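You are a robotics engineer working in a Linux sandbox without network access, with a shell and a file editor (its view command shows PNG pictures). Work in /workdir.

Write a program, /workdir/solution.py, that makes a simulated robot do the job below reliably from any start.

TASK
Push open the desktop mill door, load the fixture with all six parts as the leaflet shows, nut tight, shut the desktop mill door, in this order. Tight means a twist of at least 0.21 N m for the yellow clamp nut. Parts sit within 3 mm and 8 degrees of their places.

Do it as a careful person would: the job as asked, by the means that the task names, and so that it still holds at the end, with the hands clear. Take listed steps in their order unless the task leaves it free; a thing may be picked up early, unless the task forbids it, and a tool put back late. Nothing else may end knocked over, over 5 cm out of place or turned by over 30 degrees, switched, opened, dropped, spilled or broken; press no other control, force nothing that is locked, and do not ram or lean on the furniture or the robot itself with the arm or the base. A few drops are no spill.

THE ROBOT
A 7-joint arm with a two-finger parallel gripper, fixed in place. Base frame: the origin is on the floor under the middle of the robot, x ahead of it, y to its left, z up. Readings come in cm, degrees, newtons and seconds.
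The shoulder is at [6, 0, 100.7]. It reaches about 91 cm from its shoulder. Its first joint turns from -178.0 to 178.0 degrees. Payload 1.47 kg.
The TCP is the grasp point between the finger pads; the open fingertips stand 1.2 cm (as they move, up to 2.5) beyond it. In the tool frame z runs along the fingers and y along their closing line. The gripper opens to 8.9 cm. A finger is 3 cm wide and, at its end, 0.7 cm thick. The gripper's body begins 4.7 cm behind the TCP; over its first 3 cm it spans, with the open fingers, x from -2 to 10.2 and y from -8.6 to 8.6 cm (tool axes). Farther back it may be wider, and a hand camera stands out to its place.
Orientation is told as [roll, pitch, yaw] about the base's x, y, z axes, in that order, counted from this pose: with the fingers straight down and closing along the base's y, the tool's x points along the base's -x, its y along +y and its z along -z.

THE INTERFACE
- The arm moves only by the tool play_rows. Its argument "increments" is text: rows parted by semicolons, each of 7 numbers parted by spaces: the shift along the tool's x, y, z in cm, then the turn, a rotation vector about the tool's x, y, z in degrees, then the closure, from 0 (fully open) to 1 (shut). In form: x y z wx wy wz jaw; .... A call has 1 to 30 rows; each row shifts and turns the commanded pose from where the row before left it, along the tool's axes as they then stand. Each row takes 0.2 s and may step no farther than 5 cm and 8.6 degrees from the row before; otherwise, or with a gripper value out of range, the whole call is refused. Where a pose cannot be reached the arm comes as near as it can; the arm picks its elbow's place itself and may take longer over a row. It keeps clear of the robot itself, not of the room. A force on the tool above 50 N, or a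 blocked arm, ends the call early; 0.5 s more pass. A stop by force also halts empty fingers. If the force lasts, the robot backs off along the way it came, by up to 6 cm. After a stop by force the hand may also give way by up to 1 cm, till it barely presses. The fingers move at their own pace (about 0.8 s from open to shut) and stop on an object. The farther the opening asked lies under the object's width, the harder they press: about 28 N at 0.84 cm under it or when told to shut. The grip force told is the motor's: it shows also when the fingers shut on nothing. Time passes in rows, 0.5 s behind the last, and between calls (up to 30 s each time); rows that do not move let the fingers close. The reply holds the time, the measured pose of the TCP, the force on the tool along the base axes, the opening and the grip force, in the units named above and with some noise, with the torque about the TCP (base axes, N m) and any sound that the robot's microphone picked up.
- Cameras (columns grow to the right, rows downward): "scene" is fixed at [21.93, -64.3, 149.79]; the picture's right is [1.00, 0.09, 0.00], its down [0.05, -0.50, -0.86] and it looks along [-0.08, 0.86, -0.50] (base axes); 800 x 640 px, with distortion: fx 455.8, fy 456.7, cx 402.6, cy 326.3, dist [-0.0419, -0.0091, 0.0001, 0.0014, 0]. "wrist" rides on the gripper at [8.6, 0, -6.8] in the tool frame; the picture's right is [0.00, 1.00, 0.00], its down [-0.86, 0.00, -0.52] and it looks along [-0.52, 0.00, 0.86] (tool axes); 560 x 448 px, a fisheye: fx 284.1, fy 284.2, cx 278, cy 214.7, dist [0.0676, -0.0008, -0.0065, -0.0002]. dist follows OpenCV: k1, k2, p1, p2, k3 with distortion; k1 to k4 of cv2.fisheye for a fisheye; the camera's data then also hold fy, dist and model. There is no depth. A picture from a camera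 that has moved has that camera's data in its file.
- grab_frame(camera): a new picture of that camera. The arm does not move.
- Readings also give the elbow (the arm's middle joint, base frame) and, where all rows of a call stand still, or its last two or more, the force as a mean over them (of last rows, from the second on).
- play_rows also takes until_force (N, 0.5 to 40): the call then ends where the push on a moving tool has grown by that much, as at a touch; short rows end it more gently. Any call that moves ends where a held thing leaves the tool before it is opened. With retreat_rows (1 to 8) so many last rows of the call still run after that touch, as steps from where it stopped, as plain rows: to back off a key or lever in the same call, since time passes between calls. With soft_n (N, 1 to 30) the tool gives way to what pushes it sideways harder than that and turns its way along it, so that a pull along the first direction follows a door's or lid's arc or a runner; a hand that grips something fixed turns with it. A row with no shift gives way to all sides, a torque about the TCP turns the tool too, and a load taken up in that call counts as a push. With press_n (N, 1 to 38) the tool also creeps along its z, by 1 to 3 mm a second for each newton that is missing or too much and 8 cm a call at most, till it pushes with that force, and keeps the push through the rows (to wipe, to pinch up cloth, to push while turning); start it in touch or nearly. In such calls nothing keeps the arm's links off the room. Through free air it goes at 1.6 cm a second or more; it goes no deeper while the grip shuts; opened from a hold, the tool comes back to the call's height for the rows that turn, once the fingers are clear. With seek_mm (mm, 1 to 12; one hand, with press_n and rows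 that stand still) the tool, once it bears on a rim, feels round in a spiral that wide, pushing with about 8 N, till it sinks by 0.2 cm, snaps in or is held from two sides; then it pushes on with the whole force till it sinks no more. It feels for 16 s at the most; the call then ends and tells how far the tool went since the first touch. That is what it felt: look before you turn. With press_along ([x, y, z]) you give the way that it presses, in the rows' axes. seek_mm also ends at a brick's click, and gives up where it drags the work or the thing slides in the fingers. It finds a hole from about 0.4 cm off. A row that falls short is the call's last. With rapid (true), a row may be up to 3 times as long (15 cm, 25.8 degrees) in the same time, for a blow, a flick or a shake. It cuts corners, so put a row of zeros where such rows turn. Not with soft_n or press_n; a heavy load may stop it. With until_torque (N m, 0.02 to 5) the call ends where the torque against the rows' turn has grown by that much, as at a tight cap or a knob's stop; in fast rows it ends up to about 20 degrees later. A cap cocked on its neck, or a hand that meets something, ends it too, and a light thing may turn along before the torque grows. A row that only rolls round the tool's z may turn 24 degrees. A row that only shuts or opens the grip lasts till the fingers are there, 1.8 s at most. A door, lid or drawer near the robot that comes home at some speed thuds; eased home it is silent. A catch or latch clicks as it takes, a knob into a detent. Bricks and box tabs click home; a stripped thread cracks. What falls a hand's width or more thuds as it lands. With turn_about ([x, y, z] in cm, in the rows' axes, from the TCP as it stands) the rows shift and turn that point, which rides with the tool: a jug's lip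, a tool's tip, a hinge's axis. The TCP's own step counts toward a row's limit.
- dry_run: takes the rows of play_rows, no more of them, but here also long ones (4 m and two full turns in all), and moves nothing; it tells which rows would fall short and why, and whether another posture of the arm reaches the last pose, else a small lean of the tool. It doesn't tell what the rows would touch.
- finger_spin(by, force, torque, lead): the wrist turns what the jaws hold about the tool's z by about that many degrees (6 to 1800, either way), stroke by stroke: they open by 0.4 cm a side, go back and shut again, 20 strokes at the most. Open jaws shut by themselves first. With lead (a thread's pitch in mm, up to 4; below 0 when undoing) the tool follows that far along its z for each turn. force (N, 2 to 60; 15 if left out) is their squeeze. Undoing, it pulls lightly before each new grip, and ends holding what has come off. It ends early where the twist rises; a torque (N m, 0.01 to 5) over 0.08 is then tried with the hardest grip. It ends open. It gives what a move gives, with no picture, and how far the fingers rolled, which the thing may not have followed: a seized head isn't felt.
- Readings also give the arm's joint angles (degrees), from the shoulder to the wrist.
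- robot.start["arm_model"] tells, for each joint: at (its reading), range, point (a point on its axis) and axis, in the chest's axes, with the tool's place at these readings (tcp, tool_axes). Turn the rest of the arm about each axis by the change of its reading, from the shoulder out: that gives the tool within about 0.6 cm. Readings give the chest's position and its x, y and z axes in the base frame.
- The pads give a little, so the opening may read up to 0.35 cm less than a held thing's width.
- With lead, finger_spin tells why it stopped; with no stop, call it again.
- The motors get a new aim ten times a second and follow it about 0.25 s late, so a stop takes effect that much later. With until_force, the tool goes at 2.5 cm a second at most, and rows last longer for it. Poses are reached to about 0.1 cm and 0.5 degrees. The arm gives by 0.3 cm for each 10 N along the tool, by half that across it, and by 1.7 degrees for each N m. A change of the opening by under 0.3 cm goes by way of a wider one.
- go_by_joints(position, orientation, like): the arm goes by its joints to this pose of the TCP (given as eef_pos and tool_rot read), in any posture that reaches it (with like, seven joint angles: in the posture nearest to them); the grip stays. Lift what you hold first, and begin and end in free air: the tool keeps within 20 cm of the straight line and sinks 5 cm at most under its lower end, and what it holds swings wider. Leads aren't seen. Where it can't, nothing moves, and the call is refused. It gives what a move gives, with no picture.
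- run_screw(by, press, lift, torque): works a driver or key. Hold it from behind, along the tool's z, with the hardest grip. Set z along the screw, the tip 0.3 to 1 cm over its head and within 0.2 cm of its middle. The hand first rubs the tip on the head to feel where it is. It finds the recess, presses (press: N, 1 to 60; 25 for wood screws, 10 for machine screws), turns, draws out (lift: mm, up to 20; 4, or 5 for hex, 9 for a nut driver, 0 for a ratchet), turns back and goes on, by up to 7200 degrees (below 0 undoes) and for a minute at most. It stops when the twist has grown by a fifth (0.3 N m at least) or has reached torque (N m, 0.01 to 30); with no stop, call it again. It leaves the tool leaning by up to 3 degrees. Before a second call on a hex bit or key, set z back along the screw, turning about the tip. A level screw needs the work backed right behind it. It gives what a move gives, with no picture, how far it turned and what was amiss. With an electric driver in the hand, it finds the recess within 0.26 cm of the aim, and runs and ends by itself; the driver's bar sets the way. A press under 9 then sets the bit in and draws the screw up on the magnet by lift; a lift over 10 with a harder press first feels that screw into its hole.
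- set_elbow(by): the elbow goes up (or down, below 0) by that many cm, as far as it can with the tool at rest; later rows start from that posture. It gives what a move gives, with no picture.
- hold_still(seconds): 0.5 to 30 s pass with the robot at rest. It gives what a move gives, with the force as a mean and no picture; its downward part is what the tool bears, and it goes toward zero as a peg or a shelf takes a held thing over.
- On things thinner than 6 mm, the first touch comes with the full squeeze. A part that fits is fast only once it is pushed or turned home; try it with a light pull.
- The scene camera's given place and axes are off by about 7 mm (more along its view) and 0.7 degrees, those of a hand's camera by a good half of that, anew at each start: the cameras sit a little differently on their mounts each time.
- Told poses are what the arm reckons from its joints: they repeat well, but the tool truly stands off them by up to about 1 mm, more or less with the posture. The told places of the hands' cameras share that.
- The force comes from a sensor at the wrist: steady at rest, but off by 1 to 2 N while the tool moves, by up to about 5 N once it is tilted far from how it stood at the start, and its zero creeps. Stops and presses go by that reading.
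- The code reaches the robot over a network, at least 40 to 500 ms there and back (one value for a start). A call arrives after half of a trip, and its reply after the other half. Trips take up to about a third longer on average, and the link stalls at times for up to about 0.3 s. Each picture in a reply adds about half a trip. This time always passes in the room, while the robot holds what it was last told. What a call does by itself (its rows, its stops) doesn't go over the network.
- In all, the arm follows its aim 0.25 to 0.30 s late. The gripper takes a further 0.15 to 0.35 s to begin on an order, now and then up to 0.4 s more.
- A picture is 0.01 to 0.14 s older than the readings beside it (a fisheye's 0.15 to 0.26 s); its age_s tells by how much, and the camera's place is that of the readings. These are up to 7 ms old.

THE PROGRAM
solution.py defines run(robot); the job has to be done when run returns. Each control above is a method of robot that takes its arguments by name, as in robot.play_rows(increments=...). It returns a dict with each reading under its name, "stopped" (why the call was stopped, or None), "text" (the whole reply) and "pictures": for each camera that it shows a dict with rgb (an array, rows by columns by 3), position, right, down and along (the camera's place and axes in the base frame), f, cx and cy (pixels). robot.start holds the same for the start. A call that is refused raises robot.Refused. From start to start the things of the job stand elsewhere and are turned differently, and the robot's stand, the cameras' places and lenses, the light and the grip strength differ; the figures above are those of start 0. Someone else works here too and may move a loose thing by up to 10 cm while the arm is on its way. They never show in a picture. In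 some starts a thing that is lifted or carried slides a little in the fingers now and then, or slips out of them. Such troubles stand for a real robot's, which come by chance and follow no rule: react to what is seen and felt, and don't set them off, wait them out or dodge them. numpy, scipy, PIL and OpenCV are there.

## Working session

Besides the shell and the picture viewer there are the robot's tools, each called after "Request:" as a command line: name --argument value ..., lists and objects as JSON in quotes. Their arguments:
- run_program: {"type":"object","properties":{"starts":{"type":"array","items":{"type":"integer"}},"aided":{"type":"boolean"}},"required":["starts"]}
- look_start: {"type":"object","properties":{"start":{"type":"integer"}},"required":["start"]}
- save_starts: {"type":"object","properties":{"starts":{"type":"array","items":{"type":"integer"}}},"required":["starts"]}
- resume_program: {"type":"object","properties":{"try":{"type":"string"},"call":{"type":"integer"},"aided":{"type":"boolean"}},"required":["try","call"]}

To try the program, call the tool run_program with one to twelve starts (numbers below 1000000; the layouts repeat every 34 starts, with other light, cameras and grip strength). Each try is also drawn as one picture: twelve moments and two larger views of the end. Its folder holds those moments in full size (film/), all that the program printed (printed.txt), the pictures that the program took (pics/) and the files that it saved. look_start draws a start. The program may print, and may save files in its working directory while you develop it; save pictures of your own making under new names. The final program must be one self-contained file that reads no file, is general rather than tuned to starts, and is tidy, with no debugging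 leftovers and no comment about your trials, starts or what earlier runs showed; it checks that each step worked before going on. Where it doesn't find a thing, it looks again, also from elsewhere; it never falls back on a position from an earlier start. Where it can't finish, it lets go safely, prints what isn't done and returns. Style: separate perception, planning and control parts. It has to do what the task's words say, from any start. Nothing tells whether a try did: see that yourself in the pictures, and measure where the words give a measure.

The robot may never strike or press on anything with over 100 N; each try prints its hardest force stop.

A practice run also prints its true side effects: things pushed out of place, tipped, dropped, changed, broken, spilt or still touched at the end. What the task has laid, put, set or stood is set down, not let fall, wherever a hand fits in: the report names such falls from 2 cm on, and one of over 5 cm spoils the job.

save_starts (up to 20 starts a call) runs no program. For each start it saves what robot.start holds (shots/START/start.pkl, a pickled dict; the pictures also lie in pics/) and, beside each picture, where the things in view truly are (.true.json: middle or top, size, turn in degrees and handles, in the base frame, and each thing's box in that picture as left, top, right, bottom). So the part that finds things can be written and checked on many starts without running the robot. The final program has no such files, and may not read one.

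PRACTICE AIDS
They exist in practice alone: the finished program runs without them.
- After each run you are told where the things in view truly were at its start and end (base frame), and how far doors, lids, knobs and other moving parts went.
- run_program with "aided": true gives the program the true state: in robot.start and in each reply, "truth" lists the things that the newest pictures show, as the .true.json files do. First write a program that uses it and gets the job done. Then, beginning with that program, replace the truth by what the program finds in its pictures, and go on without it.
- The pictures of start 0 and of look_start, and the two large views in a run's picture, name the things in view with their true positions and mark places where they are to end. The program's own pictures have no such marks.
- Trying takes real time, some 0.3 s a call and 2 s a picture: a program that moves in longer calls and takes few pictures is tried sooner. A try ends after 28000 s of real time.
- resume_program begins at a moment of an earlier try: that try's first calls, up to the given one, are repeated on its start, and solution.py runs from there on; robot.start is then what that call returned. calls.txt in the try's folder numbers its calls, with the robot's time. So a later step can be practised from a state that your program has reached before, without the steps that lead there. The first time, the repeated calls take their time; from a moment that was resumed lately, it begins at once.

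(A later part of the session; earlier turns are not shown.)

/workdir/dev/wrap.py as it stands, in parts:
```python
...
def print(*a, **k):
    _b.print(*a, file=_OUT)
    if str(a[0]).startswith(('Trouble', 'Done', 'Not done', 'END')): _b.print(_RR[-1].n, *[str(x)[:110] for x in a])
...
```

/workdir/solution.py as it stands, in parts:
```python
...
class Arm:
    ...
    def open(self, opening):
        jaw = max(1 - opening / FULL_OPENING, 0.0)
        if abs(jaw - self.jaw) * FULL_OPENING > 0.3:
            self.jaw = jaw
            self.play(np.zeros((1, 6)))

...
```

```bash
cd /workdir && sed -n 1010,1400p solution.py
```

```text
        knob = scene.point(*HANDLE + (0, scene.door, HANDLE_HALF_LENGTH - 1.0))
        poses = make_pose(knob - rotations[:, :, 2] * (fingertip(CAGE_OPENING) - 1.5), rotations)
        way = scene.mill[:3, 1] * (slide - scene.door + np.sign(slide - scene.door) * CAGE_OPENING / 2)
        costs = self.rate(poses, CAGE_OPENING, scene.obstacles()) + 2 * np.abs(poses[:, :3, 1] @ scene.mill[:3, 0])
        beside = placed(scene.mill, MILL_BODY + [DOOR])
        for share in (0.5, 1.0):
            costs += self.rate(shifted(poses, share * way), CAGE_OPENING, beside)
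        if not np.isfinite(costs.min()):
            raise Trouble("the door's handle is out of reach")
        return poses[costs.argmin()]

    # ---- Grasping and setting down

    def settings(self, kind, grips, width, place, obstacles):
        """For each grip, the best tool pose that has the part at the place, and how far short of it to let go."""
        poses = (place.pose @ kind.symmetries() @ inverse(grips)[:, None]).reshape(-1, 4, 4)
        costs, rises = np.full(len(poses), np.inf), np.zeros(len(poses))
        for rise in np.arange(0, place.slack + 0.01, 0.2):
            left = np.nonzero(np.isinf(costs))[0]
            costs[left] = self.rate(shifted(poses[left], rise * UP), width + LEAST_PLAY, obstacles) + 4 * rise
            rises[left] = rise
        costs += self.turning(poses, self.wrist_yaw(place.pose[:3, 3], -15))
        best = costs.reshape(len(grips), -1).argmin(1) + np.arange(len(grips)) * (len(poses) // len(grips))
        return [Setting(poses[i], rises[i], costs[i]) for i in best]

    def setting(self, held, place):
        setting = self.settings(held.kind, held.grip[None], held.width, place, self.scene.obstacles())[0]
        return setting if np.isfinite(setting.cost) else None

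    def grasps(self, part, obstacles):
        """The grasps that can be done, as (width, opening, poses, costs) with the cheapest first."""
        groups = []
        for width, poses, own in grasp_choices(part):
            own = own + self.turning(poses, self.wrist_yaw(self.scene.point(0, 0, 0), -15))
            for opening, extra in ((grasp_opening(width), 0), (min(width + LEAST_PLAY, FULL_OPENING), 6)):
                costs = own + extra + self.rate(poses, opening, obstacles)
                order = np.argsort(costs)[:np.isfinite(costs).sum()]
                groups.append((width, opening, poses[order], costs[order]))
                poses, own = poses[np.isinf(costs)], own[np.isinf(costs)]
        return groups

    def pair(self, part, grasps, place, obstacles):
        """The cheapest of the grasps with which the part can be set on the place, or None."""
        best = None
        for width, opening, poses, costs in grasps:
            for first in range(0, len(poses), 16):
                if best and costs[first] > best.cost - 2:
                    break
                batch = poses[first:first + 16]
                settings = self.settings(part.kind, inverse(batch) @ part.pose, width, place, obstacles)
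                totals = costs[first:first + 16] + [setting.cost for setting in settings]
                if totals.min() < (best.cost if best else np.inf):
                    best = Plan(part, batch[totals.argmin()], width, opening, place, totals.min())
        return best

    def transfer(self, part, place):
        obstacles = self.scene.obstacles(without=part)
        return self.pair(part, self.grasps(part, obstacles), place, obstacles)

    def free_places(self, kind, rest, obstacles):
        """Places on the table with room round them, for a part in this resting rotation."""
        spots = apply(self.scene.mill, list(itertools.product(range(-14, 8, 3), range(-48, -29, 3), [0])))
        room = np.min([box_distance(spots + UP, box) for box in obstacles if box.half[0] < TABLE.half[0]], 0)
        reach = length((spots - self.kinematics.shoulder)[:, :2])
        for spot in spots[np.argsort(np.abs(reach - 46) / 8 - np.minimum(room, 9))[:3]]:
            for yaw in [0] if kind.round and abs(rest[2, 2]) > 0.5 else range(0, 360 if kind.round else 180, 45):
                pose = make_pose(spot + UP * kind.depth(rest), turn(UP * (self.scene.yaw + yaw)) @ rest)
                yield Place(pose, 0.0, 0.25)

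    def relay(self, part, place):
        """A plan that sets the part down where, or more nearly the way up that, it can be grasped for the place."""
        kind, obstacles = part.kind, self.scene.obstacles(without=part)
        grasps, nearer = self.grasps(part, obstacles), None
        for rest in kind.rests():
            for between in self.free_places(kind, rest, obstacles):
                plan = self.pair(part, grasps, between, obstacles)
                if plan:
                    moved = Part(kind, between.pose)
                    if place is None or self.pair(moved, self.grasps(moved, obstacles), place, obstacles):
                        return plan
                    nearer = nearer or plan
        return nearer

    def spin_pose(self, nut):
        """An upright tool pose round the nut, with the wrist free to roll both ways."""
        centre = nut.position + UP * (fingertip(2 * NUT.half[0]) - NUT.half[2] + 0.1)
        return make_pose(centre, turn(UP * (heading(centre - self.kinematics.shoulder) - 150)) @ FINGERS_DOWN)

    # ---- Routes

    def waypoints(self, start, goal, low):
        """Stations between two stations: round the front of the side wall, from this height up, and over it."""
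        scene = self.scene
        spots = [end[:3] + shift for end in (start, goal) for shift in (0 * UP, 5 * UP)]
        for end in (start, goal):
            x, y, z = scene.local(end[:3])
            spots += [scene.point(x, y, 29), scene.point(x, y, 39), scene.point(x, -33 if y < -17 else -2, z)]
        spots += [scene.point(*spot) for spot in (
            (-6, -34, low), (-19.4, -25, low), (-19.4, -10, low), (-9.5, -3, low), (-8, -3, low + 3.5),
            (-20, -27, low + 1), (-20, -9, low + 1), (-20, -27, 15), (-20, -8, 15), (-9, -2, 15),
            (-6, -33, 29), (-6, -3, 29), (-14, -18, 39))]
        bearing = heading(scene.point(-20, -18, 0) - self.kinematics.shoulder)
        yaws = [start[3], goal[3]] + [bearing - (bearing - scene.yaw - yaw) % 360 for yaw in (0, -30, -90, 90)]
        postures = [start[3:], goal[3:]] + [(yaw, 0, 0) for yaw in yaws]
        return np.array([np.r_[spot, posture] for spot in spots for posture in postures])

    def stretch(self, a, b, spare_room, pace, leaving):
        """The straight way between two stations: its legs and its extra cost, infinite if it is barred."""
        rows = int(max(length(b[:3] - a[:3]) / pace, (abs(b[3] - a[3]) + length(b[4:] - a[4:])) / ROW_TURN)) + 1
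        stations = np.linspace(a, b, 3 * rows + 1)
        poses = self.kinematics.poses(stations)
        slack, spare = spare_room(poses)
        if spare.min() < (min(spare[0], 0) if leaving else 0) - 0.05:
            return [], np.inf
        strain = self.strain(stations[::3])
        if strain.max() > (max(strain[0], 1) if leaving else 1) + 0.1:
            return [], np.inf
        near = ndimage.minimum_filter1d(slack, 7, mode="nearest")[2::3] < NEAR
        legs = [Leg([poses[3 * row + 3] for row in run], close)
                for close, run in itertools.groupby(range(rows), key=lambda row: near[row])]
        shunned = np.max(self.shunned(poses[len(poses) // 2 if leaving else 0:]))
        return legs, 2 * near.sum() + 2 * (strain ** 2).sum() + 60 * shunned

    def search_route(self, start, goal, opening, held, room):
        """The cheapest way through the waypoints, or None. Away from its ends it keeps this much room."""
        obstacles = self.scene.obstacles()

        def spare_room(poses):
            slack = self.slack(poses, opening, obstacles, held)
            away = np.minimum(length(poses[:, :3, 3] - start[:3]), length(poses[:, :3, 3] - goal[:3]))
            return slack, slack - room * np.clip(away / 10 - 0.2, 0, 1)

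        pace, low = ROW_SHIFT, 2 * HOVER
        if held:
            carried = self.kinematics.poses(start[None])[0] @ held.grip
            pace, low = CARRY_SHIFT, CARRY_HEIGHT + start[2] - carried[2, 3] + held.kind.depth(carried[:3, :3])
        nodes = self.waypoints(start, goal, low)
        free = (spare_room(self.kinematics.poses(nodes))[1] > 0) & (self.strain(nodes) < 1.1)
        nodes = np.vstack([start, goal, nodes[free]])
        steps = nodes[:, None] - nodes
        costs = length(steps[..., :3]) + 0.1 * length(steps[..., 3:]) + 4
        if held:
            ways = nodes[:, :3] + np.linspace(0.1, 0.9, 5)[:, None, None, None] * steps[..., :3]
            costs += 2.5 * length(steps[..., :3]) * np.maximum(self.scene.falls(ways) - low, 0).mean(0)
        costs[np.array([hidden(node[:3], nodes[:, :3], self.scene.walls()) for node in nodes])] = np.inf
        legs, untried = {}, np.ones(costs.shape, bool)
        while len(legs) < 1200:
            doubt = 1 + untried * (0.2 + len(legs) / 300)
            totals, before = dijkstra(costs * doubt, indices=0, return_predecessors=True)
            if np.isinf(totals[1]):
                break
            path = [1]
            while path[0] != 0:
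                path.insert(0, before[path[0]])
            edges = list(zip(path, path[1:]))
            if not any(untried[edge] for edge in edges):
                return [leg for edge in edges for leg in legs[edge]]
            for a, b in (edge for edge in edges if untried[edge]):
                legs[a, b], extra = self.stretch(nodes[a], nodes[b], spare_room, pace, leaving=a == 0)
                costs[a, b], untried[a, b] = costs[a, b] + extra, False
        return None

    def route(self, start, roll, goal, opening, held=None):
        """The legs of a free way for the tool. A held part is kept low where there is room for that."""
        start, goal = self.kinematics.stations(start, roll), self.kinematics.stations(goal)
        for room in (NEAR, 0.3):
            legs = self.search_route(start, goal, opening, held, room)
            if legs:
                return legs
        raise Trouble("no free way for the hand")


# ======================================================================================
# Control: from poses to the robot's calls
# ======================================================================================

MOST_ROWS = 30
CREEP = 0.15  # cm a row where a touch is expected


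class Arm:
    """Every move returns why it was stopped, or None."""

    def __init__(self, robot):
        self.robot, self.reading = robot, robot.start
        self.jaw = max(1 - self.opening / FULL_OPENING, 0.0)
        self.mount = inverse(self.pose) @ told_camera(self.picture("wrist"))

    @property
    def pose(self):
        rotation = Rotation.from_euler("xyz", self.reading["tool_rot"], degrees=True).as_matrix()
        return make_pose(self.reading["eef_pos"], rotation @ FINGERS_DOWN)

    @property
    def opening(self):
        return self.reading["opening"]

    @property
    def joints(self):
        return self.reading["joint angles"]

    @property
    def tangled(self):
        """Whether the shoulder or the wrist has flipped over, so that the planned routes may not be followed."""
        return abs(self.joints[2]) > 110 or abs(self.joints[4]) > 135 or self.joints[5] < -20

    def picture(self, camera):
        return self.robot.grab_frame(camera=camera)["pictures"][camera]

    def look(self):
        self.rest()
        return View(self.picture("wrist"), self.pose @ self.mount, self.pose, self.opening)

    def calibrate(self):
        """Finds how the hand camera sits on its mount, from the fingers at several openings."""
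        views = []
        for opening in (3.0, 6.0, FULL_OPENING):
            self.open(opening)
            self.rest()
            views.append(View(self.picture("wrist"), self.mount, np.eye(4), self.opening))
        fit = fit_fingers(views)
        if fit.quality < 0.6:
            raise Trouble("the fingers are not seen clearly")
        self.mount = inverse(fit.pose) @ self.mount

    def rest(self):
        self.reading = self.robot.hold_still(seconds=0.5)

    def play(self, rows, **options):
        text = "; ".join(" ".join(f"{value:.4f}" for value in (*row, self.jaw)) for row in rows)
        self.reading = self.robot.play_rows(increments=text, **options)
        return self.reading["stopped"]

    def follow(self, poses, **options):
        for first in range(0, len(poses), MOST_ROWS):
            chain = np.array([self.pose, *poses[first:first + MOST_ROWS]])
            steps = inverse(chain[:-1]) @ chain[1:]
            stopped = self.play(np.c_[steps[:, :3, 3], turn_vector(steps[:, :3, :3])], **options)
            if stopped:
                return stopped
            distance, angle = pose_gap(self.pose, chain[-1])
            if distance > 1.2 or angle > 3:
                return "the arm fell short"
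        return None

    def move(self, goal, guard, step=0.5):
        """In a straight line, till the force grows by guard."""
        start = self.pose
        shift, twist = goal[:3, 3] - start[:3, 3], turn_vector(goal[:3, :3] @ start[:3, :3].T)
        count = int(max(length(shift) / step, length(twist) / ROW_TURN)) + 1
        shares = np.arange(1, count + 1)[:, None] / count
        return self.follow(make_pose(start[:3, 3] + shares * shift, turn(shares * twist) @ start[:3, :3]),
                           until_force=guard)

    def shift(self, by, guard, step=0.5):
        return self.move(shifted(self.pose, by), guard, step)

    def seek(self, force, width):
        """Presses down and feels round for the hole, so many mm wide."""
        return self.play(np.zeros((8, 6)), press_n=force, seek_mm=width, press_along=(-self.pose[2, :3]).tolist())

    def change_posture(self, angles):
        self.reading = self.robot.go_by_joints(position=self.reading["eef_pos"], orientation=self.reading["tool_rot"],
                                               like=angles.tolist())
        return self.reading["stopped"]

    def open(self, opening):
        jaw = max(1 - opening / FULL_OPENING, 0.0)
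        if abs(jaw - self.jaw) * FULL_OPENING > 0.3:
            self.jaw = jaw
            self.play(np.zeros((1, 6)))

    def squeeze(self):
        self.open(0.0)

    def spin(self, by, torque, lead):
        self.reading = self.robot.finger_spin(by=by, torque=torque, lead=lead)
        self.jaw = 1 - self.opening / FULL_OPENING
        return self.reading["stopped"]

    def wrench(self, by, torque):
        """Rolls slowly about the tool's z, till the twist grows by torque."""
        return self.play(np.tile((0, 0, 0, 0, 0, by / MOST_ROWS), (MOST_ROWS, 1)), until_torque=torque)

    def keep_elbow_up(self):
        swing = np.sin(np.radians(self.joints[2])) * np.sin(np.radians(self.joints[1]))
        if abs(swing) > 0.25:
            self.reading = self.robot.set_elbow(by=12)


# ======================================================================================
# The job
# ======================================================================================

TIGHTENING_TORQUE, PROOF_TORQUE = 0.3, 0.25  # N m; tight is 0.21
THREAD_LEAD = 1.25  # mm
TOUCH, PUSH, GUARD = 6.0, 10.0, 12.0  # N
SEATED_PLAY = 0.27  # a part that is felt higher than this over its place stands on a rim
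NUDGES = [(x, y, 0) for y in (0, -0.2, 0.2) for x in (0, -0.22, 0.22, -0.44, 0.44)]
MOST_TROUBLES, MOST_STEPS = 24, 90

# Where to look for parts, in the mill's frame: the target, the distance and the hand's yaw.
LOOKOUTS = (((-5, -31, 0), 36, 0), ((2, -40, 0), 34, -45), ((-19, -14, 0), 30, -20), ((2, -1, 4), 30, -20),
            ((0, -25, 0), 26, 90), ((0, -8, 4), 26, -90), ((-17, 10, 0), 34, -20), ((-8, -56, 0), 36, -60),
            ((14, -27, 0), 34, 30))


class Job:
    def __init__(self, robot):
        self.arm, self.scene = Arm(robot), Scene()
        self.planner = Planner(Kinematics(robot.start), self.scene)
        self.held = None
        self.last_seen = None  # where a part was that has since been missed
        self.survey_turns = itertools.cycle((0, 35, -35))
        self.measured = self.surveyed = self.fixture_measured = self.tight = self.checked = False

    def next_step(self):
        """What is to be done now, by what is known; None when all is done."""
        scene = self.scene
        if scene.mill is None:
            return self.find_mill
        if self.arm.tangled and not (self.checked and scene.door == 0):
            return self.untangle
        if not self.measured:
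            return self.measure_workplace
        if self.checked:
            return self.shut_door if scene.door > 0 else None
        if scene.door < DOOR_TRAVEL:
            return self.open_door
        if not self.fixture_measured:
            return self.measure_fixture
        if not self.surveyed and not self.held:
            return self.survey
        if NUT_SEAT in scene.seated and any(seat.kind is not PIN for seat in scene.empty_seats()):
            return self.take_nut_off
        if scene.empty_seats():
            return self.load_part
        return self.check_fixture if self.tight else self.tighten

    def undone(self):
        steps = [] if self.fixture_measured or self.scene.door == DOOR_TRAVEL else ["opening the door"]
        steps += [f"placing the {seat.name}" for seat in self.scene.empty_seats()]
        return steps + ([] if self.tight else ["tightening the nut"]) + ["shutting the door"]

    # ---- Getting about

    def travel(self, goal, opening=None):
        arm = self.arm
        if opening:
            arm.open(min(opening, arm.opening))
        for leg in self.planner.route(arm.pose, arm.joints[6], goal, arm.opening, self.held):
            start = arm.pose
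            stopped = arm.follow(leg.poses, **({"until_force": GUARD} if leg.near else {}))
            self.check_hold()
            if stopped:
                self.planner.failures += [arm.pose, goal]
                way = [start, *leg.poses]
                reached = int(np.argmin([np.dot(pose_gap(arm.pose, pose), (1, 0.3)) for pose in way]))
                arm.move(way[max(reached - 3, 0)], 2 * GUARD)
                raise Trouble(f"stopped on the way: {stopped}")
            arm.keep_elbow_up()
        if opening:
            arm.open(opening)

    def untangle(self):
        """Goes up into free air and brings the arm back to its usual posture."""
        arm, kinematics = self.arm, self.planner.kinematics
        high = self.planner.high_pose(arm.pose)
        if not arm.shift(UP * max(TABLE_HEIGHT + 27 - arm.pose[2, 3], 0), GUARD, 1.0):
            arm.move(high, GUARD, 1.0)
        if pose_gap(arm.pose, high)[0] > 4:
            self.travel(high)
        stopped = arm.change_posture(kinematics.usual_posture(kinematics.stations(arm.pose[None]))[0])
        self.check_hold()
        if stopped or arm.tangled:
            raise Trouble("the arm is not back in its usual posture")

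    def descend(self, pose):
        if self.arm.move(pose, TOUCH, 0.35) and pose_gap(self.arm.pose, pose)[0] > 0.25:
            self.planner.failures.append(pose)
            self.arm.move(shifted(pose, HOVER * UP), 2 * GUARD)
            self.surveyed = False
            raise Trouble("the fingers met something on their way down")

    def rise(self):
        stopped = self.arm.shift(HOVER * UP, 2 * GUARD)
        self.check_hold()
        if stopped and self.held:
            self.planner.failures.append(self.arm.pose)
            self.arm.shift(-HOVER * UP, TOUCH, CREEP)
            self.release()
```

```bash
cd /workdir && sed -n 1400,1760p solution.py
```

```text
            self.release()
            self.miss(self.arm.pose[:3, 3], "the part could not be lifted")

    def look_at(self, target, distance, yaw):
        pose = self.planner.look_pose(self.scene.point(*target), distance, yaw, self.arm.mount[:3, 3])
        self.travel(pose, FULL_OPENING)
        return self.arm.look()

    def look_round(self, target, distance, yaws):
        """Views of a target, until two of them are from well apart."""
        views = []
        for yaw in yaws:
            views.append(self.look_at(target, distance, yaw))
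            if pose_gap(views[0].tool, views[-1].tool)[1] > 40:
                break
        return views

    # ---- Finding things

    def find_mill(self):
        arm, kinematics = self.arm, self.planner.kinematics
        for swing in (0, -35, 70, -105):
            if swing:
                station = kinematics.stations(arm.pose, arm.joints[6])
                arm.shift(UP * (TABLE_HEIGHT + 42 - station[2]), GUARD)
                pivot = make_pose(kinematics.shoulder)
                arm.follow(pivot @ make_pose(rotation=turn(np.linspace(0, swing, 60)[1:, None] * UP))
                           @ inverse(pivot) @ arm.pose, until_force=GUARD)
            fit = search_mill([View(arm.picture("scene")), arm.look()])
            if fit.quality > 0.28:
                self.scene.mill = fit.pose
                return
        raise Trouble("the mill is not seen")

    def measure_workplace(self):
        scene, arm = self.scene, self.arm
        target, distance, yaw = LOOKOUTS[0]
        self.travel(self.planner.look_pose(scene.point(*target), distance + 5, yaw, arm.mount[:3, 3]))
        self.planner.failures.append(arm.pose)
        arm.calibrate()
        views = [arm.look(), self.look_at(*LOOKOUTS[1]), self.look_at(*LOOKOUTS[2])]
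        fit = fit_mill(views, scene)
        if fit.quality < 0.35:
            scene.mill = None
            raise Trouble("the mill's outline is not seen clearly")
        scene.mill = fit.pose
        scene.leaflet = search_leaflet(views[:2], scene)
        if scene.leaflet is None:
            scene.leaflet = search_leaflet([self.look_at((20, -44, 6), 38, 0)], scene)
        self.planner.failures.clear()
        self.measured = True
        self.surveyed = self.take_stock(views) and all(part.kind.lean(part.pose) < 1 for part in scene.loose)

    def measure_fixture(self):
        views = self.look_round((4, 0, PLATE_TOP), 16, (0, -70, 70))
        clear = [view for view in views if fit_fixture([view], self.scene.mill).quality > 0.65]
        fit = fit_fixture(clear, self.scene.mill)
        if fit.quality < 0.45:
            self.planner.failures += [view.tool for view in views]
            raise Trouble("the fixture's holes are not seen clearly")
        self.scene.mill, self.fixture_measured = fit.pose, True

    def survey(self):
        """Looks from one place after another till all parts are accounted for, and closer at any that has tipped."""
        scene, lookouts = self.scene, list(LOOKOUTS)
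        views, aside = [], next(self.survey_turns)
        if self.last_seen is not None:
            lookouts.sort(key=lambda lookout: length((lookout[0] - scene.local(self.last_seen))[:2]) > 14)
            if length(scene.local(self.last_seen)[:2]) < 12:
                for seat in scene.empty_seats()[:1]:  # the part may have fallen into its seat
                    scene.fill(seat)
                views = self.inspect_seats()
        for target, distance, yaw in lookouts:
            views.append(self.look_at(target, distance, yaw + aside))
            if len(views) > 1 and self.take_stock(views):
                break
        for part in [part for part in scene.loose if part.kind.lean(part.pose) > 1]:
            views = self.look_round(scene.local(part.position), 20, aside + np.array([0, -70, 70])) + views
            self.take_stock(views)
        self.surveyed, self.last_seen = True, None

    def take_stock(self, views):
        """Notes where the loose parts lie; tells whether there is one for each empty seat."""
        self.scene.loose = find_parts(views, self.scene)
        found, wanted = [part.kind for part in self.scene.loose], [seat.kind for seat in self.scene.empty_seats()]
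        return all(found.count(kind) >= wanted.count(kind) for kind in KINDS)

    def seen_seated(self, seat, views):
        scene, part = self.scene, self.scene.seated[seat]
        others = [box for other in scene.seated.values() if other is not part for box in other.boxes()]
        fit = fit_seated(views, seat.kind, part.pose, others + scene.walls() + placed(scene.mill, [STUD]))
        seen = fit.quality > 0.6 and scene.sits_in(seat, fit.pose)
        if seen and seat.kind is NUT:
            part.pose = fit.pose
        return seen

    def inspect_seats(self):
        """Looks at the fixture from close by. A seat whose part isn't seen in it, from any side, counts as empty."""
        doubtful, views = list(self.scene.seated), []
        for yaws in ((-100, -30, 60), (10, -65, 80)):
            if doubtful:
                views = self.look_round((1, 0, PLATE_TOP), 20, yaws)
                doubtful = [seat for seat in doubtful if not self.seen_seated(seat, views)]
        for seat in doubtful:
            del self.scene.seated[seat]
        return views

    # ---- The door

    def open_door(self):
        self.slide_door(DOOR_TRAVEL)

    def shut_door(self):
        self.slide_door(0.0)

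    def slide_door(self, goal):
        """Pushes the door by its handle, with the side of a finger, and eases it against its stop."""
        arm, scene = self.arm, self.scene
        cage = self.planner.cage_pose(goal)
        self.travel(shifted(cage, HOVER * UP), CAGE_OPENING)
        self.descend(cage)
        end = shifted(cage, scene.mill[:3, 1] * (goal - scene.door))
        onward = scene.mill[:3, 1] * (1 if goal else -1)
        stopped = arm.move(end, 2 * GUARD, 1.2) or arm.move(shifted(end, onward * CAGE_OPENING * 0.7), GUARD, CREEP)
        arm.shift(-1.2 * onward, 3 * GUARD)
        scene.door = np.clip(scene.door + (arm.pose - cage)[:3, 3] @ scene.mill[:3, 1], 1, DOOR_TRAVEL - 1)
        self.rise()
        views = [self.look_at(HANDLE + (-3, scene.door, 0), 22, 0)]
        seen = measure_door(views, scene)
        if seen is None:
            seen = measure_door(views + [self.look_at(HANDLE + (-3, DOOR_TRAVEL / 2, 0), 32, 0)], scene)
        if seen is None or not stopped or abs(seen - goal) > 0.8:
            scene.door = scene.door if seen is None else np.clip(seen, 0.1, DOOR_TRAVEL - 0.1)
            raise Trouble("the door is not at its stop")
        scene.door = goal

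    # ---- The parts

    def load_part(self):
        """Brings the next part to its seat, by way of a free place on the table where it must."""
        scene, seat = self.scene, self.scene.empty_seats()[0]
        place = Place(scene.seat_pose(seat), seat.entry, seat.slack)
        if seat.kind is BLANK and BAR_SEAT in scene.seated:
            scene.loose.append(scene.seated.pop(BAR_SEAT))
        if not self.held:
            plan = self.choose(seat, place)
            if not self.pick(plan):
                return
            if plan.place is not place:
                self.set_aside(plan.place)
                return
        if self.held.kind is not seat.kind or not self.insert(place):
            self.set_aside()
            raise Trouble(f"the {seat.name} could not be put in")
        scene.fill(seat)
        self.release()
        if seat.kind is BLANK or not self.seen_seated(seat, [self.arm.look()]):
            self.inspect_seats()  # it takes two views to tell a blank on its pocket's rim
        if seat not in scene.seated:
            self.miss(place.pose[:3, 3], f"the {seat.name} is not seen in its place")

    def choose(self, seat, place):
        """The best plan for the seat. Parts that lie astray on the fixture are taken first, from the top."""
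        scene, planner = self.scene, self.planner
        astray = [part for part in scene.loose if box_distance(scene.local(part.position) * (1, 1, 0), PLATE) < 2]
        parts = (sorted(astray, key=lambda part: part.position[2])[-1:]
                 or [part for part in scene.loose if part.kind is seat.kind])
        plans = [planner.transfer(part, place) for part in parts if part.kind is seat.kind]
        if not any(plans):
            plans = [planner.relay(part, place if part.kind is seat.kind else None) for part in parts]
        if not any(plans):  # make room round it
            plans = [planner.relay(other, None) for other in scene.loose if other not in parts
                     and any(length(other.position - part.position) < 9 for part in parts)]
        if not any(plans):
            self.miss(None, f"no {seat.kind.name} is found that can be grasped")
        return min(filter(None, plans), key=lambda plan: plan.cost)

    def miss(self, position, reason):
        self.held, self.surveyed, self.last_seen = None, False, position
        raise Trouble(reason)

    def check_hold(self):
        if self.held and not -0.5 < self.arm.opening - self.held.width < 0.25:
            self.arm.open(self.arm.opening + LEAST_PLAY)
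            self.miss(self.arm.pose[:3, 3], f"the {self.held.kind.name} has left the fingers")

    def pick(self, plan):
        """Looks at the part from close by and lifts it; False if it has to be planned anew."""
        arm, part, opening = self.arm, plan.part, plan.opening
        self.travel(shifted(plan.grasp, HOVER * UP), opening)
        fit = track_part(arm.look(), part, self.scene)
        if fit.quality < 0.6:
            self.planner.failures.append(plan.grasp)
            self.miss(part.position, f"the {part.kind.name} is not where it was")
        change, part.pose = fit.pose @ inverse(part.pose), fit.pose
        grasp = change @ plan.grasp
        obstacles = self.scene.obstacles(without=part)
        if pose_gap(grasp, plan.grasp)[0] > 0.6 or np.isinf(self.planner.rate(grasp[None], opening, obstacles)[0]):
            return False
        arm.move(shifted(grasp, 0.7 * HOVER * UP), TOUCH)
        self.descend(grasp)
        arm.squeeze()
        if not -0.4 < arm.opening - plan.width < 0.2:
            self.planner.failures.append(grasp)
            arm.open(max(opening, arm.opening + LEAST_PLAY))
            self.rise()
            self.miss(part.position, f"the fingers did not get the {part.kind.name}")
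        grip = inverse(grasp) @ part.pose  # the pads square and centre the part
        grip[0:3:2, 3] = apply(inverse(arm.pose), part.position)[0:3:2]
        self.held = Held(part.kind, grip, plan.width)
        self.scene.loose.remove(part)
        self.rise()
        return True

    def line_up(self, place):
        """Carries the part over the place and sees how it sits in the fingers; the setting, or None."""
        for _ in range(3):
            setting = self.planner.setting(self.held, place)
            if not setting:
                return None
            self.travel(shifted(setting.pose, (setting.rise + HOVER) * UP))
            fit = fit_held(self.arm.look(), self.held.kind, self.held.grip)
            self.check_hold()
            shift, angle = pose_gap(fit.pose, self.held.grip)
            if fit.quality > 0.5 and (shift > 0.18 or angle > 2):
                self.held = self.held._replace(grip=fit.pose)
            before, setting = setting, self.planner.setting(self.held, place)
            if not setting or pose_gap(setting.pose, before.pose)[1] < 20:
                return setting
        return None

    def lower(self, pose, place, guard):
        """Feels its way down to the pose; tells how far over it the hand has stopped."""
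        self.arm.move(shifted(pose, (place.entry + 0.6) * UP), TOUCH)
        self.arm.move(shifted(pose, -0.5 * UP), guard, CREEP)
        self.check_hold()
        return self.arm.pose[2, 3] - pose[2, 3]

    def insert(self, place):
        """Lowers the held part into its seat; False if it doesn't go down."""
        for spiral in (3.5, 6.0):
            setting = self.line_up(place)
            if not setting:
                return False
            play = setting.rise + SEATED_PLAY
            if self.held.kind is BLANK:  # rubbed on the rim it would tip in the fingers, so it is only tapped on it
                for nudge in NUDGES @ self.scene.mill[:3, :3].T:
                    if self.lower(shifted(setting.pose, nudge), place, TOUCH) < play:
                        break
            elif self.lower(setting.pose, place, TOUCH) > play:
                self.arm.seek(PUSH, spiral)
                self.check_hold()
            if self.arm.pose[2, 3] - setting.pose[2, 3] < play:
                return True
            self.rise()
        self.planner.failures.append(setting.pose)
        return False

    def release(self):
        width, self.held = self.held.width, None
        self.arm.open(width + LEAST_PLAY)
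        self.rise()

    def set_aside(self, first_choice=None):
        """Sets the held part down on the table."""
        kind, obstacles = self.held.kind, self.scene.obstacles()
        others = (place for rest in kind.rests() for place in self.planner.free_places(kind, rest, obstacles))
        for place in itertools.chain([first_choice] if first_choice else [], others):
            setting = self.line_up(place)
            if not setting:
                continue
            excess = self.lower(setting.pose, place, TOUCH / 2) - setting.rise
            if excess > 0.6:
                self.surveyed = False
            if excess < 1.8:
                self.scene.loose.append(Part(kind, place.pose))
                self.release()
                return
            self.rise()
        raise Trouble(f"no place to set the {kind.name} down")

    # ---- The nut

    def reach_nut(self):
        """Brings the open fingers round the nut on its stud; tells how they would hold it."""
        nut, width = self.scene.seated[NUT_SEAT], 2 * NUT.half[0]
        grasp = self.planner.spin_pose(nut)
        self.travel(shifted(grasp, HOVER * UP), grasp_opening(width))
        self.descend(grasp)
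        return Held(NUT, inverse(grasp) @ nut.pose, width)

    def tighten(self):
        """Runs the nut down till the twist rises, then feels with a slow turn that it bears the twist asked."""
        arm, nut, hold = self.arm, self.scene.seated[NUT_SEAT], self.reach_nut()
        if any(arm.spin(1800, TIGHTENING_TORQUE, THREAD_LEAD) for _ in range(4)):
            arm.squeeze()
            self.tight = "torque" in (arm.wrench(6, PROOF_TORQUE) or "")
            arm.open(grasp_opening(hold.width))
        nut.pose = self.scene.mill @ make_pose(UP * NUT_HOME)
        self.rise()
        if not self.tight:
            self.miss(nut.position, "the nut is not tight")

    def take_nut_off(self):
        """Undoes the nut, so that a part under it can be put right."""
        arm, hold = self.arm, self.reach_nut()
        self.tight = False
        any(arm.spin(-1800, 3 * TIGHTENING_TORQUE, -THREAD_LEAD) for _ in range(4))
        if arm.opening > hold.width + 0.25:
            self.rise()
            self.miss(arm.pose[:3, 3], "the nut did not come off")
        arm.squeeze()
        self.held = hold
        del self.scene.seated[NUT_SEAT]
        self.rise()
        self.set_aside()

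    def check_fixture(self):
        scene = self.scene
        self.inspect_seats()
        if scene.empty_seats() or scene.local(scene.seated[NUT_SEAT].position)[2] > NUT_HOME + 0.3:
            self.tight = False
            self.miss(scene.point(0, 0, 0), "the fixture is not as the leaflet shows")
        self.checked = True

    def stand_clear(self):
        """Leaves the hand empty and high over the mill."""
        try:
            if self.held:
                self.set_aside()
            if self.measured:
                self.look_at((0, 0, PLATE_TOP), 38, -20)
        except (Trouble, self.arm.robot.Refused):
            if self.held:
                self.arm.shift(UP * (TABLE_HEIGHT - self.arm.pose[2, 3]), TOUCH, 0.35)
                self.release()


def run(robot):
    job, troubles = Job(robot), 0
    for _ in range(MOST_STEPS):
        step = job.next_step()
        if step is None or troubles > MOST_TROUBLES:
            break
        try:
            step()
        except (Trouble, robot.Refused) as trouble:
            print(f"Trouble: {trouble}")
            troubles += 1
    job.stand_clear()
    if job.next_step() is None:
        print("Done: the fixture is loaded, the nut is tight and the door is shut.")
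    else:
        print("Not done: " + ", ".join(job.undone()))
```

```bash
cd /workdir && python - <<'E'
import ast,re,collections
s=open('solution.py').read()
t=ast.parse(s)
names=set()
for n in ast.walk(t):
    if isinstance(n,(ast.FunctionDef,ast.ClassDef)): names.add(n.name)
for n in t.body:
    if isinstance(n,ast.Assign):
        for x in ast.walk(n.targets[0]):
            if isinstance(x,ast.Name): names.add(x.id)
for n in sorted(names):
    if len(re.findall(r'\b'+n+r'\b',s))<2: print('unused',n)
# unused locals / args
for f in ast.walk(t):
    if isinstance(f,ast.FunctionDef):
        st={x.id for x in ast.walk(f) if isinstance(x,ast.Name) and isinstance(x.ctx,ast.Store)}|{a.arg for a in f.args.args}
        ld={x.id for x in ast.walk(f) if isinstance(x,ast.Name) and isinstance(x.ctx,ast.Load)}
        for u in st-ld-{'_','self'}: print(f.name,u)
print([w for w in ('truth','open(','pickle','debug','start 0','trial') if re.search(r'(?<![\.\w])'+re.escape(w),s)])
E
grep -n "open(" solution.py | grep -v "arm.open\|self.open" ; cp solution.py dev/solution_final_v1.py
```

```text
['open(']
1276:    def open(self, opening):
```

Request:
run_program --starts '[200,201,202,203,204,205,206,207,208,209,210,211]'

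```text
start 200: the program ran to its end; ended at 644 s after 247 calls; force stops 0; side effects: none; picture: runs/022_start200/film.png
truly, at the start (base frame, cm): desktop mill door middle [48.2, 39.5, 91.0], slid to 0.0 (shut 0.0, open 31.0); red stop pin middle [49.7, 10.5, 75.6], turned -26.0 degrees; red stop pin middle [41.0, 2.4, 75.6], turned 103.0 degrees; brass blank middle [53.0, 18.2, 74.9], turned -9.0 degrees; brass blank middle [59.5, 6.9, 74.9], turned 91.0 degrees; blue clamp bar middle [36.3, 2.3, 74.6], turned -96.0 degrees; yellow clamp nut middle [34.2, 28.6, 74.9], turned 111.0 degrees
truly, at the end (base frame, cm): desktop mill door middle [48.2, 39.5, 91.0], slid to -0.0 (shut 0.0, open 31.0); red stop pin middle [55.8, 44.3, 80.3], turned -14.0 degrees; red stop pin middle [55.8, 35.7, 80.3], turned 133.0 degrees; brass blank middle [51.1, 35.8, 80.4], turned -90.0 degrees; brass blank middle [51.2, 44.3, 80.4], turned 90.0 degrees; blue clamp bar middle [51.2, 40.0, 81.9], turned -90.0 degrees; yellow clamp nut middle [51.2, 40.0, 83.4], turned 68.0 degrees
truly, parts that move: desktop mill door slides from 0 (shut) to 310 (open) mm: 0 at the start, 0 to 310 on the way, -0 at the end
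Done: the fixture is loaded, the nut is tight and the door is shut.

start 201: the program ran to its end; ended at 771 s after 283 calls; force stops 0; side effects: none; picture: runs/022_start201/film.png
truly, at the start (base frame, cm): desktop mill door middle [20.3, 55.0, 91.0], slid to 0.0 (shut 0.0, open 31.0); red stop pin middle [55.1, 21.2, 75.6], turned 6.0 degrees; red stop pin middle [35.1, 40.5, 75.6], turned -94.0 degrees; brass blank middle [46.7, 21.7, 74.9], turned 142.0 degrees; brass blank middle [45.2, 42.0, 74.9], turned 35.0 degrees; blue clamp bar middle [51.6, 31.2, 74.6], turned -145.0 degrees; yellow clamp nut middle [55.1, 40.0, 74.9], turned -89.0 degrees; stop pin holder middle [32.2, 28.6, 74.8], turned -45.0 degrees
truly, at the end (base frame, cm): desktop mill door middle [20.3, 55.0, 91.0], slid to -0.0 (shut 0.0, open 31.0); red stop pin middle [22.3, 63.7, 80.3], turned 51.0 degrees; red stop pin middle [28.4, 57.6, 80.3], turned 152.0 degrees; brass blank middle [19.0, 60.5, 80.4], turned -45.0 degrees; brass blank middle [25.1, 54.4, 80.4], turned 135.0 degrees; blue clamp bar middle [22.1, 57.4, 81.9], turned -45.0 degrees; yellow clamp nut middle [22.1, 57.4, 83.4], turned -98.0 degrees; stop pin holder middle [32.2, 28.6, 74.8], turned -45.0 degrees
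truly, parts that move: desktop mill door slides from 0 (shut) to 310 (open) mm: 0 at the start, 0 to 310 on the way, -0 at the end
Trouble: the clamp nut is not where it was
Done: the fixture is loaded, the nut is tight and the door is shut.

start 202: the program ran to its end; ended at 731 s after 265 calls; force stops 0; side effects: none; picture: runs/022_start202/film.png
truly, at the start (base frame, cm): desktop mill door middle [38.2, 49.5, 91.0], slid to 0.0 (shut 0.0, open 31.0); red stop pin middle [43.3, 27.3, 75.6], turned -95.0 degrees; red stop pin middle [23.0, 6.8, 75.6], turned -123.0 degrees; brass blank middle [34.2, 21.9, 74.9], turned -176.0 degrees; brass blank middle [43.7, 13.7, 74.9], turned -95.0 degrees; blue clamp bar middle [49.1, 26.4, 74.6], turned -91.0 degrees; yellow clamp nut middle [37.2, 29.9, 74.9], turned 41.0 degrees; stop pin holder middle [28.0, 22.5, 74.8], turned -90.0 degrees
truly, at the end (base frame, cm): desktop mill door middle [38.2, 49.5, 91.0], slid to -0.0 (shut 0.0, open 31.0); red stop pin middle [45.8, 54.3, 80.3], turned 138.0 degrees; red stop pin middle [45.8, 45.7, 80.3], turned -6.0 degrees; brass blank middle [41.3, 45.7, 80.4], turned 90.0 degrees; brass blank middle [41.2, 54.4, 80.4], turned 90.0 degrees; blue clamp bar middle [41.2, 50.1, 81.9], turned 90.0 degrees; yellow clamp nut middle [41.2, 50.0, 83.4], turned -106.0 degrees
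truly, parts that move: desktop mill door slides from 0 (shut) to 310 (open) mm: 0 at the start, 0 to 310 on the way, -0 at the end
Done: the fixture is loaded, the nut is tight and the door is shut.

start 203: the program ran to its end; ended at 692 s after 253 calls; force stops 0; side effects: none; picture: runs/022_start203/film.png
truly, at the start (base frame, cm): desktop mill door middle [38.2, 44.5, 91.0], slid to 0.0 (shut 0.0, open 31.0); red stop pin middle [37.5, 16.9, 75.6], turned 67.0 degrees; red stop pin middle [23.7, 22.0, 75.6], turned 174.0 degrees; brass blank middle [49.5, 6.4, 74.9], turned 112.0 degrees; brass blank middle [42.4, 22.7, 74.9], turned 173.0 degrees; blue clamp bar middle [50.5, 19.1, 74.6], turned 86.0 degrees; yellow clamp nut middle [23.5, 6.6, 74.9], turned -65.0 degrees; stop pin holder middle [28.0, 17.5, 74.8], turned -90.0 degrees
truly, at the end (base frame, cm): desktop mill door middle [38.2, 44.5, 91.0], slid to -0.0 (shut 0.0, open 31.0); red stop pin middle [45.8, 49.3, 80.3], turned 64.0 degrees; red stop pin middle [45.8, 40.7, 80.3], turned 176.0 degrees; brass blank middle [41.2, 49.3, 80.4], turned -90.0 degrees; brass blank middle [41.2, 40.7, 80.4], turned 90.0 degrees; blue clamp bar middle [41.2, 45.0, 81.9], turned -90.0 degrees; yellow clamp nut middle [41.2, 45.0, 83.4], turned 26.0 degrees
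truly, parts that move: desktop mill door slides from 0 (shut) to 310 (open) mm: 0 at the start, 0 to 310 on the way, -0 at the end
Done: the fixture is loaded, the nut is tight and the door is shut.

start 204: the program ran to its end; ended at 735 s after 279 calls; force stops 0; side effects: none; picture: runs/022_start204/film.png
truly, at the start (base frame, cm): desktop mill door middle [38.2, 49.5, 91.0], slid to 0.0 (shut 0.0, open 31.0); red stop pin middle [41.2, 28.4, 75.6], turned 164.0 degrees; red stop pin middle [34.9, 27.9, 75.6], turned -117.0 degrees; brass blank middle [50.9, 26.6, 74.9], turned 99.0 degrees; brass blank middle [39.5, 21.6, 74.9], turned 86.0 degrees; blue clamp bar middle [50.7, 15.2, 74.6], turned 87.0 degrees; yellow clamp nut middle [29.8, 10.9, 74.9], turned 10.0 degrees; stop pin holder middle [28.0, 22.5, 74.8], turned -90.0 degrees
truly, at the end (base frame, cm): desktop mill door middle [38.2, 49.5, 91.0], slid to -0.0 (shut 0.0, open 31.0); red stop pin middle [45.8, 45.7, 80.3], turned 44.0 degrees; red stop pin middle [45.8, 54.3, 80.3], turned 137.0 degrees; brass blank middle [41.2, 45.7, 80.4], turned 90.0 degrees; brass blank middle [41.2, 54.4, 80.4], turned 90.0 degrees; blue clamp bar middle [41.2, 49.9, 81.9], turned 90.0 degrees; yellow clamp nut middle [41.2, 50.0, 83.4], turned -33.0 degrees
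truly, parts that move: desktop mill door slides from 0 (shut) to 310 (open) mm: 0 at the start, 0 to 310 on the way, -0 at the end
Done: the fixture is loaded, the nut is tight and the door is shut.

start 205: the program ran to its end; ended at 749 s after 276 calls; force stops 0; side effects: none; picture: runs/022_start205/film.png
truly, at the start (base frame, cm): desktop mill door middle [43.2, 54.5, 91.0], slid to 0.0 (shut 0.0, open 31.0); red stop pin middle [42.8, 13.0, 75.6], turned 169.0 degrees; red stop pin middle [44.9, 16.9, 75.6], turned 72.0 degrees; brass blank middle [39.7, 22.5, 74.9], turned -86.0 degrees; brass blank middle [52.3, 13.6, 74.9], turned -71.0 degrees; blue clamp bar middle [54.2, 26.0, 74.6], turned -40.0 degrees; yellow clamp nut middle [31.1, 37.6, 74.9], turned 113.0 degrees; stop pin holder middle [33.0, 27.5, 74.8], turned -90.0 degrees
truly, at the end (base frame, cm): desktop mill door middle [43.2, 54.5, 91.0], slid to -0.0 (shut 0.0, open 31.0); red stop pin middle [50.8, 59.3, 80.3], turned 77.0 degrees; red stop pin middle [50.8, 50.7, 80.3], turned 63.0 degrees; brass blank middle [46.2, 50.7, 80.4], turned 90.0 degrees; brass blank middle [46.2, 59.3, 80.4], turned 90.0 degrees; blue clamp bar middle [46.2, 55.1, 81.9], turned -91.0 degrees; yellow clamp nut middle [46.2, 55.0, 83.4], turned 59.0 degrees; stop pin holder middle [33.0, 27.5, 74.8], turned -90.0 degrees
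truly, parts that move: desktop mill door slides from 0 (shut) to 310 (open) mm: 0 at the start, 0 to 310 on the way, -0 at the end
Trouble: the fingers did not get the brass blank
Done: the fixture is loaded, the nut is tight and the door is shut.

start 206: the program ran to its end; ended at 739 s after 265 calls; force stops 0; side effects: none; picture: runs/022_start206/film.png
truly, at the start (base frame, cm): desktop mill door middle [53.2, 44.5, 91.0], slid to 0.0 (shut 0.0, open 31.0); red stop pin middle [40.7, 10.9, 75.6], turned 26.0 degrees; red stop pin middle [56.8, 13.2, 75.6], turned 71.0 degrees; brass blank middle [62.0, 21.0, 74.9], turned 134.0 degrees; brass blank middle [57.9, 8.0, 74.9], turned 96.0 degrees; blue clamp bar middle [51.8, 21.8, 74.6], turned 72.0 degrees; yellow clamp nut middle [50.1, -3.3, 74.9], turned 123.0 degrees; stop pin holder middle [43.0, 17.5, 74.8], turned -90.0 degrees
truly, at the end (base frame, cm): desktop mill door middle [53.2, 44.5, 91.0], slid to -0.0 (shut 0.0, open 31.0); red stop pin middle [60.8, 40.7, 80.3], turned 40.0 degrees; red stop pin middle [60.8, 49.3, 80.3], turned 8.0 degrees; brass blank middle [56.2, 40.7, 80.4], turned 90.0 degrees; brass blank middle [56.2, 49.3, 80.4], turned -90.0 degrees; blue clamp bar middle [56.2, 45.0, 81.9], turned 91.0 degrees; yellow clamp nut middle [56.2, 45.0, 83.4], turned 132.0 degrees; stop pin holder middle [43.0, 17.5, 74.8], turned -90.0 degrees
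truly, parts that move: desktop mill door slides from 0 (shut) to 310 (open) mm: 0 at the start, 0 to 310 on the way, -0 at the end
Done: the fixture is loaded, the nut is tight and the door is shut.

start 207: the program ran to its end; ended at 669 s after 260 calls; force stops 0; side effects: none; picture: runs/022_start207/film.png
truly, at the start (base frame, cm): desktop mill door middle [44.5, -38.2, 91.0], slid to 0.0 (shut 0.0, open 31.0); red stop pin middle [0.9, -32.4, 75.6], turned -172.0 degrees; red stop pin middle [24.5, -25.8, 75.6], turned -117.0 degrees; brass blank middle [14.0, -37.5, 74.9], turned 24.0 degrees; brass blank middle [6.5, -26.2, 74.9], turned -23.0 degrees; blue clamp bar middle [4.0, -41.6, 74.6], turned -178.0 degrees; yellow clamp nut middle [-2.6, -28.2, 74.9], turned -83.0 degrees; leaflet middle [-2.3, -68.6, 87.3], turned -171.0 degrees
truly, at the end (base frame, cm): desktop mill door middle [44.5, -38.2, 91.0], slid to -0.0 (shut 0.0, open 31.0); red stop pin middle [49.3, -45.8, 80.3], turned -142.0 degrees; red stop pin middle [40.7, -45.8, 80.3], turned -113.0 degrees; brass blank middle [49.3, -41.2, 80.4], turned -180.0 degrees; brass blank middle [40.7, -41.2, 80.4], turned 0.0 degrees; blue clamp bar middle [45.1, -41.2, 81.9], turned -180.0 degrees; yellow clamp nut middle [45.0, -41.2, 83.4], turned -72.0 degrees
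truly, parts that move: desktop mill door slides from 0 (shut) to 310 (open) mm: 0 at the start, 0 to 310 on the way, -0 at the end
Trouble: the fingers met something on their way down
Done: the fixture is loaded, the nut is tight and the door is shut.

start 208: the program ran to its end; ended at 690 s after 260 calls; force stops 0; side effects: none; picture: runs/022_start208/film.png
truly, at the start (base frame, cm): desktop mill door middle [54.5, -38.2, 91.0], slid to 0.0 (shut 0.0, open 31.0); red stop pin middle [18.1, -34.1, 75.6], turned -8.0 degrees; red stop pin middle [30.3, -23.2, 75.6], turned 22.0 degrees; brass blank middle [27.3, -42.3, 74.9], turned 130.0 degrees; brass blank middle [13.7, -45.4, 74.9], turned 148.0 degrees; blue clamp bar middle [8.4, -27.4, 74.6], turned -100.0 degrees; yellow clamp nut middle [29.5, -50.9, 74.9], turned -161.0 degrees; stop pin holder middle [27.5, -28.0, 74.8], turned 180.0 degrees
truly, at the end (base frame, cm): desktop mill door middle [54.5, -38.2, 91.0], slid to -0.0 (shut 0.0, open 31.0); red stop pin middle [59.3, -45.8, 80.3], turned 25.0 degrees; red stop pin middle [50.7, -45.8, 80.3], turned 28.0 degrees; brass blank middle [50.7, -41.2, 80.4], turned 0.0 degrees; brass blank middle [59.2, -41.2, 80.4], turned 180.0 degrees; blue clamp bar middle [55.0, -41.2, 81.9], turned 0.0 degrees; yellow clamp nut middle [55.0, -41.2, 83.4], turned 19.0 degrees; stop pin holder middle [27.5, -28.0, 74.8], turned 180.0 degrees
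truly, parts that move: desktop mill door slides from 0 (shut) to 310 (open) mm: 0 at the start, 0 to 310 on the way, -0 at the end
Trouble: the fingers did not get the clamp bar
Done: the fixture is loaded, the nut is tight and the door is shut.

start 209: the program ran to its end; ended at 668 s after 244 calls; force stops 0; side effects: none; picture: runs/022_start209/film.png
truly, at the start (base frame, cm): desktop mill door middle [38.2, 54.5, 91.0], slid to 0.0 (shut 0.0, open 31.0); red stop pin middle [22.1, 35.6, 75.6], turned -21.0 degrees; red stop pin middle [31.8, 20.0, 75.6], turned -41.0 degrees; brass blank middle [42.4, 30.8, 74.9], turned -158.0 degrees; brass blank middle [38.8, 18.3, 74.9], turned 176.0 degrees; blue clamp bar middle [49.8, 20.4, 74.6], turned -8.0 degrees; yellow clamp nut middle [27.7, 12.1, 74.9], turned 47.0 degrees; stop pin holder middle [28.0, 27.5, 74.8], turned -90.0 degrees
truly, at the end (base frame, cm): desktop mill door middle [38.2, 54.5, 91.0], slid to -0.0 (shut 0.0, open 31.0); red stop pin middle [45.8, 59.3, 80.3], turned -5.0 degrees; red stop pin middle [45.8, 50.7, 80.3], turned -46.0 degrees; brass blank middle [41.2, 50.7, 80.4], turned 90.0 degrees; brass blank middle [41.2, 59.3, 80.4], turned -90.0 degrees; blue clamp bar middle [41.2, 54.9, 81.9], turned -90.0 degrees; yellow clamp nut middle [41.2, 55.0, 83.4], turned 27.0 degrees; stop pin holder middle [28.0, 27.5, 74.8], turned -90.0 degrees
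truly, parts that move: desktop mill door slides from 0 (shut) to 310 (open) mm: 0 at the start, 0 to 310 on the way, -0 at the end
Done: the fixture is loaded, the nut is tight and the door is shut.

start 210: the program ran to its end; ended at 699 s after 258 calls; force stops 0; side effects: none; picture: runs/022_start210/film.png
truly, at the start (base frame, cm): desktop mill door middle [49.5, -48.2, 91.0], slid to 0.0 (shut 0.0, open 31.0); red stop pin middle [11.0, -55.1, 75.6], turned 139.0 degrees; red stop pin middle [32.2, -32.1, 75.6], turned -148.0 degrees; brass blank middle [11.1, -41.0, 74.9], turned 111.0 degrees; brass blank middle [2.2, -51.5, 74.9], turned 83.0 degrees; blue clamp bar middle [27.0, -45.7, 74.6], turned -150.0 degrees; yellow clamp nut middle [5.5, -32.7, 74.9], turned 82.0 degrees; stop pin holder middle [22.5, -38.0, 74.8], turned 180.0 degrees
truly, at the end (base frame, cm): desktop mill door middle [49.5, -48.2, 91.0], slid to -0.0 (shut 0.0, open 31.0); red stop pin middle [54.3, -55.8, 80.3], turned 59.0 degrees; red stop pin middle [45.7, -55.8, 80.3], turned -158.0 degrees; brass blank middle [54.3, -51.2, 80.4], turned 180.0 degrees; brass blank middle [45.7, -51.2, 80.4], turned 180.0 degrees; blue clamp bar middle [49.9, -51.2, 81.9], turned -180.0 degrees; yellow clamp nut middle [50.0, -51.2, 83.4], turned 66.0 degrees; stop pin holder middle [22.5, -38.0, 74.8], turned 180.0 degrees
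truly, parts that move: desktop mill door slides from 0 (shut) to 310 (open) mm: 0 at the start, 0 to 310 on the way, -0 at the end
Done: the fixture is loaded, the nut is tight and the door is shut.

start 211: the program ran to its end; ended at 704 s after 266 calls; force stops 0; side effects: none; picture: runs/022_start211/film.png
truly, at the start (base frame, cm): desktop mill door middle [27.4, 55.0, 91.0], slid to 0.0 (shut 0.0, open 31.0); red stop pin middle [29.2, 32.7, 75.6], turned 1.0 degrees; red stop pin middle [34.7, 24.8, 75.6], turned 64.0 degrees; brass blank middle [47.2, 37.6, 74.9], turned -1.0 degrees; brass blank middle [49.8, 27.7, 74.9], turned 57.0 degrees; blue clamp bar middle [59.8, 33.2, 74.6], turned -6.0 degrees; yellow clamp nut middle [50.9, 18.0, 74.9], turned 62.0 degrees; stop pin holder middle [39.3, 28.6, 74.8], turned -45.0 degrees
truly, at the end (base frame, cm): desktop mill door middle [27.4, 55.0, 91.0], slid to -0.0 (shut 0.0, open 31.0); red stop pin middle [35.4, 57.6, 80.3], turned 12.0 degrees; red stop pin middle [29.4, 63.7, 80.3], turned 97.0 degrees; brass blank middle [32.2, 54.4, 80.4], turned 135.0 degrees; brass blank middle [26.1, 60.4, 80.4], turned -45.0 degrees; blue clamp bar middle [29.1, 57.4, 81.9], turned -45.0 degrees; yellow clamp nut middle [29.1, 57.4, 83.4], turned 79.0 degrees
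truly, parts that move: desktop mill door slides from 0 (shut) to 310 (open) mm: 0 at the start, 0 to 310 on the way, -0 at the end
Done: the fixture is loaded, the nut is tight and the door is shut.
```

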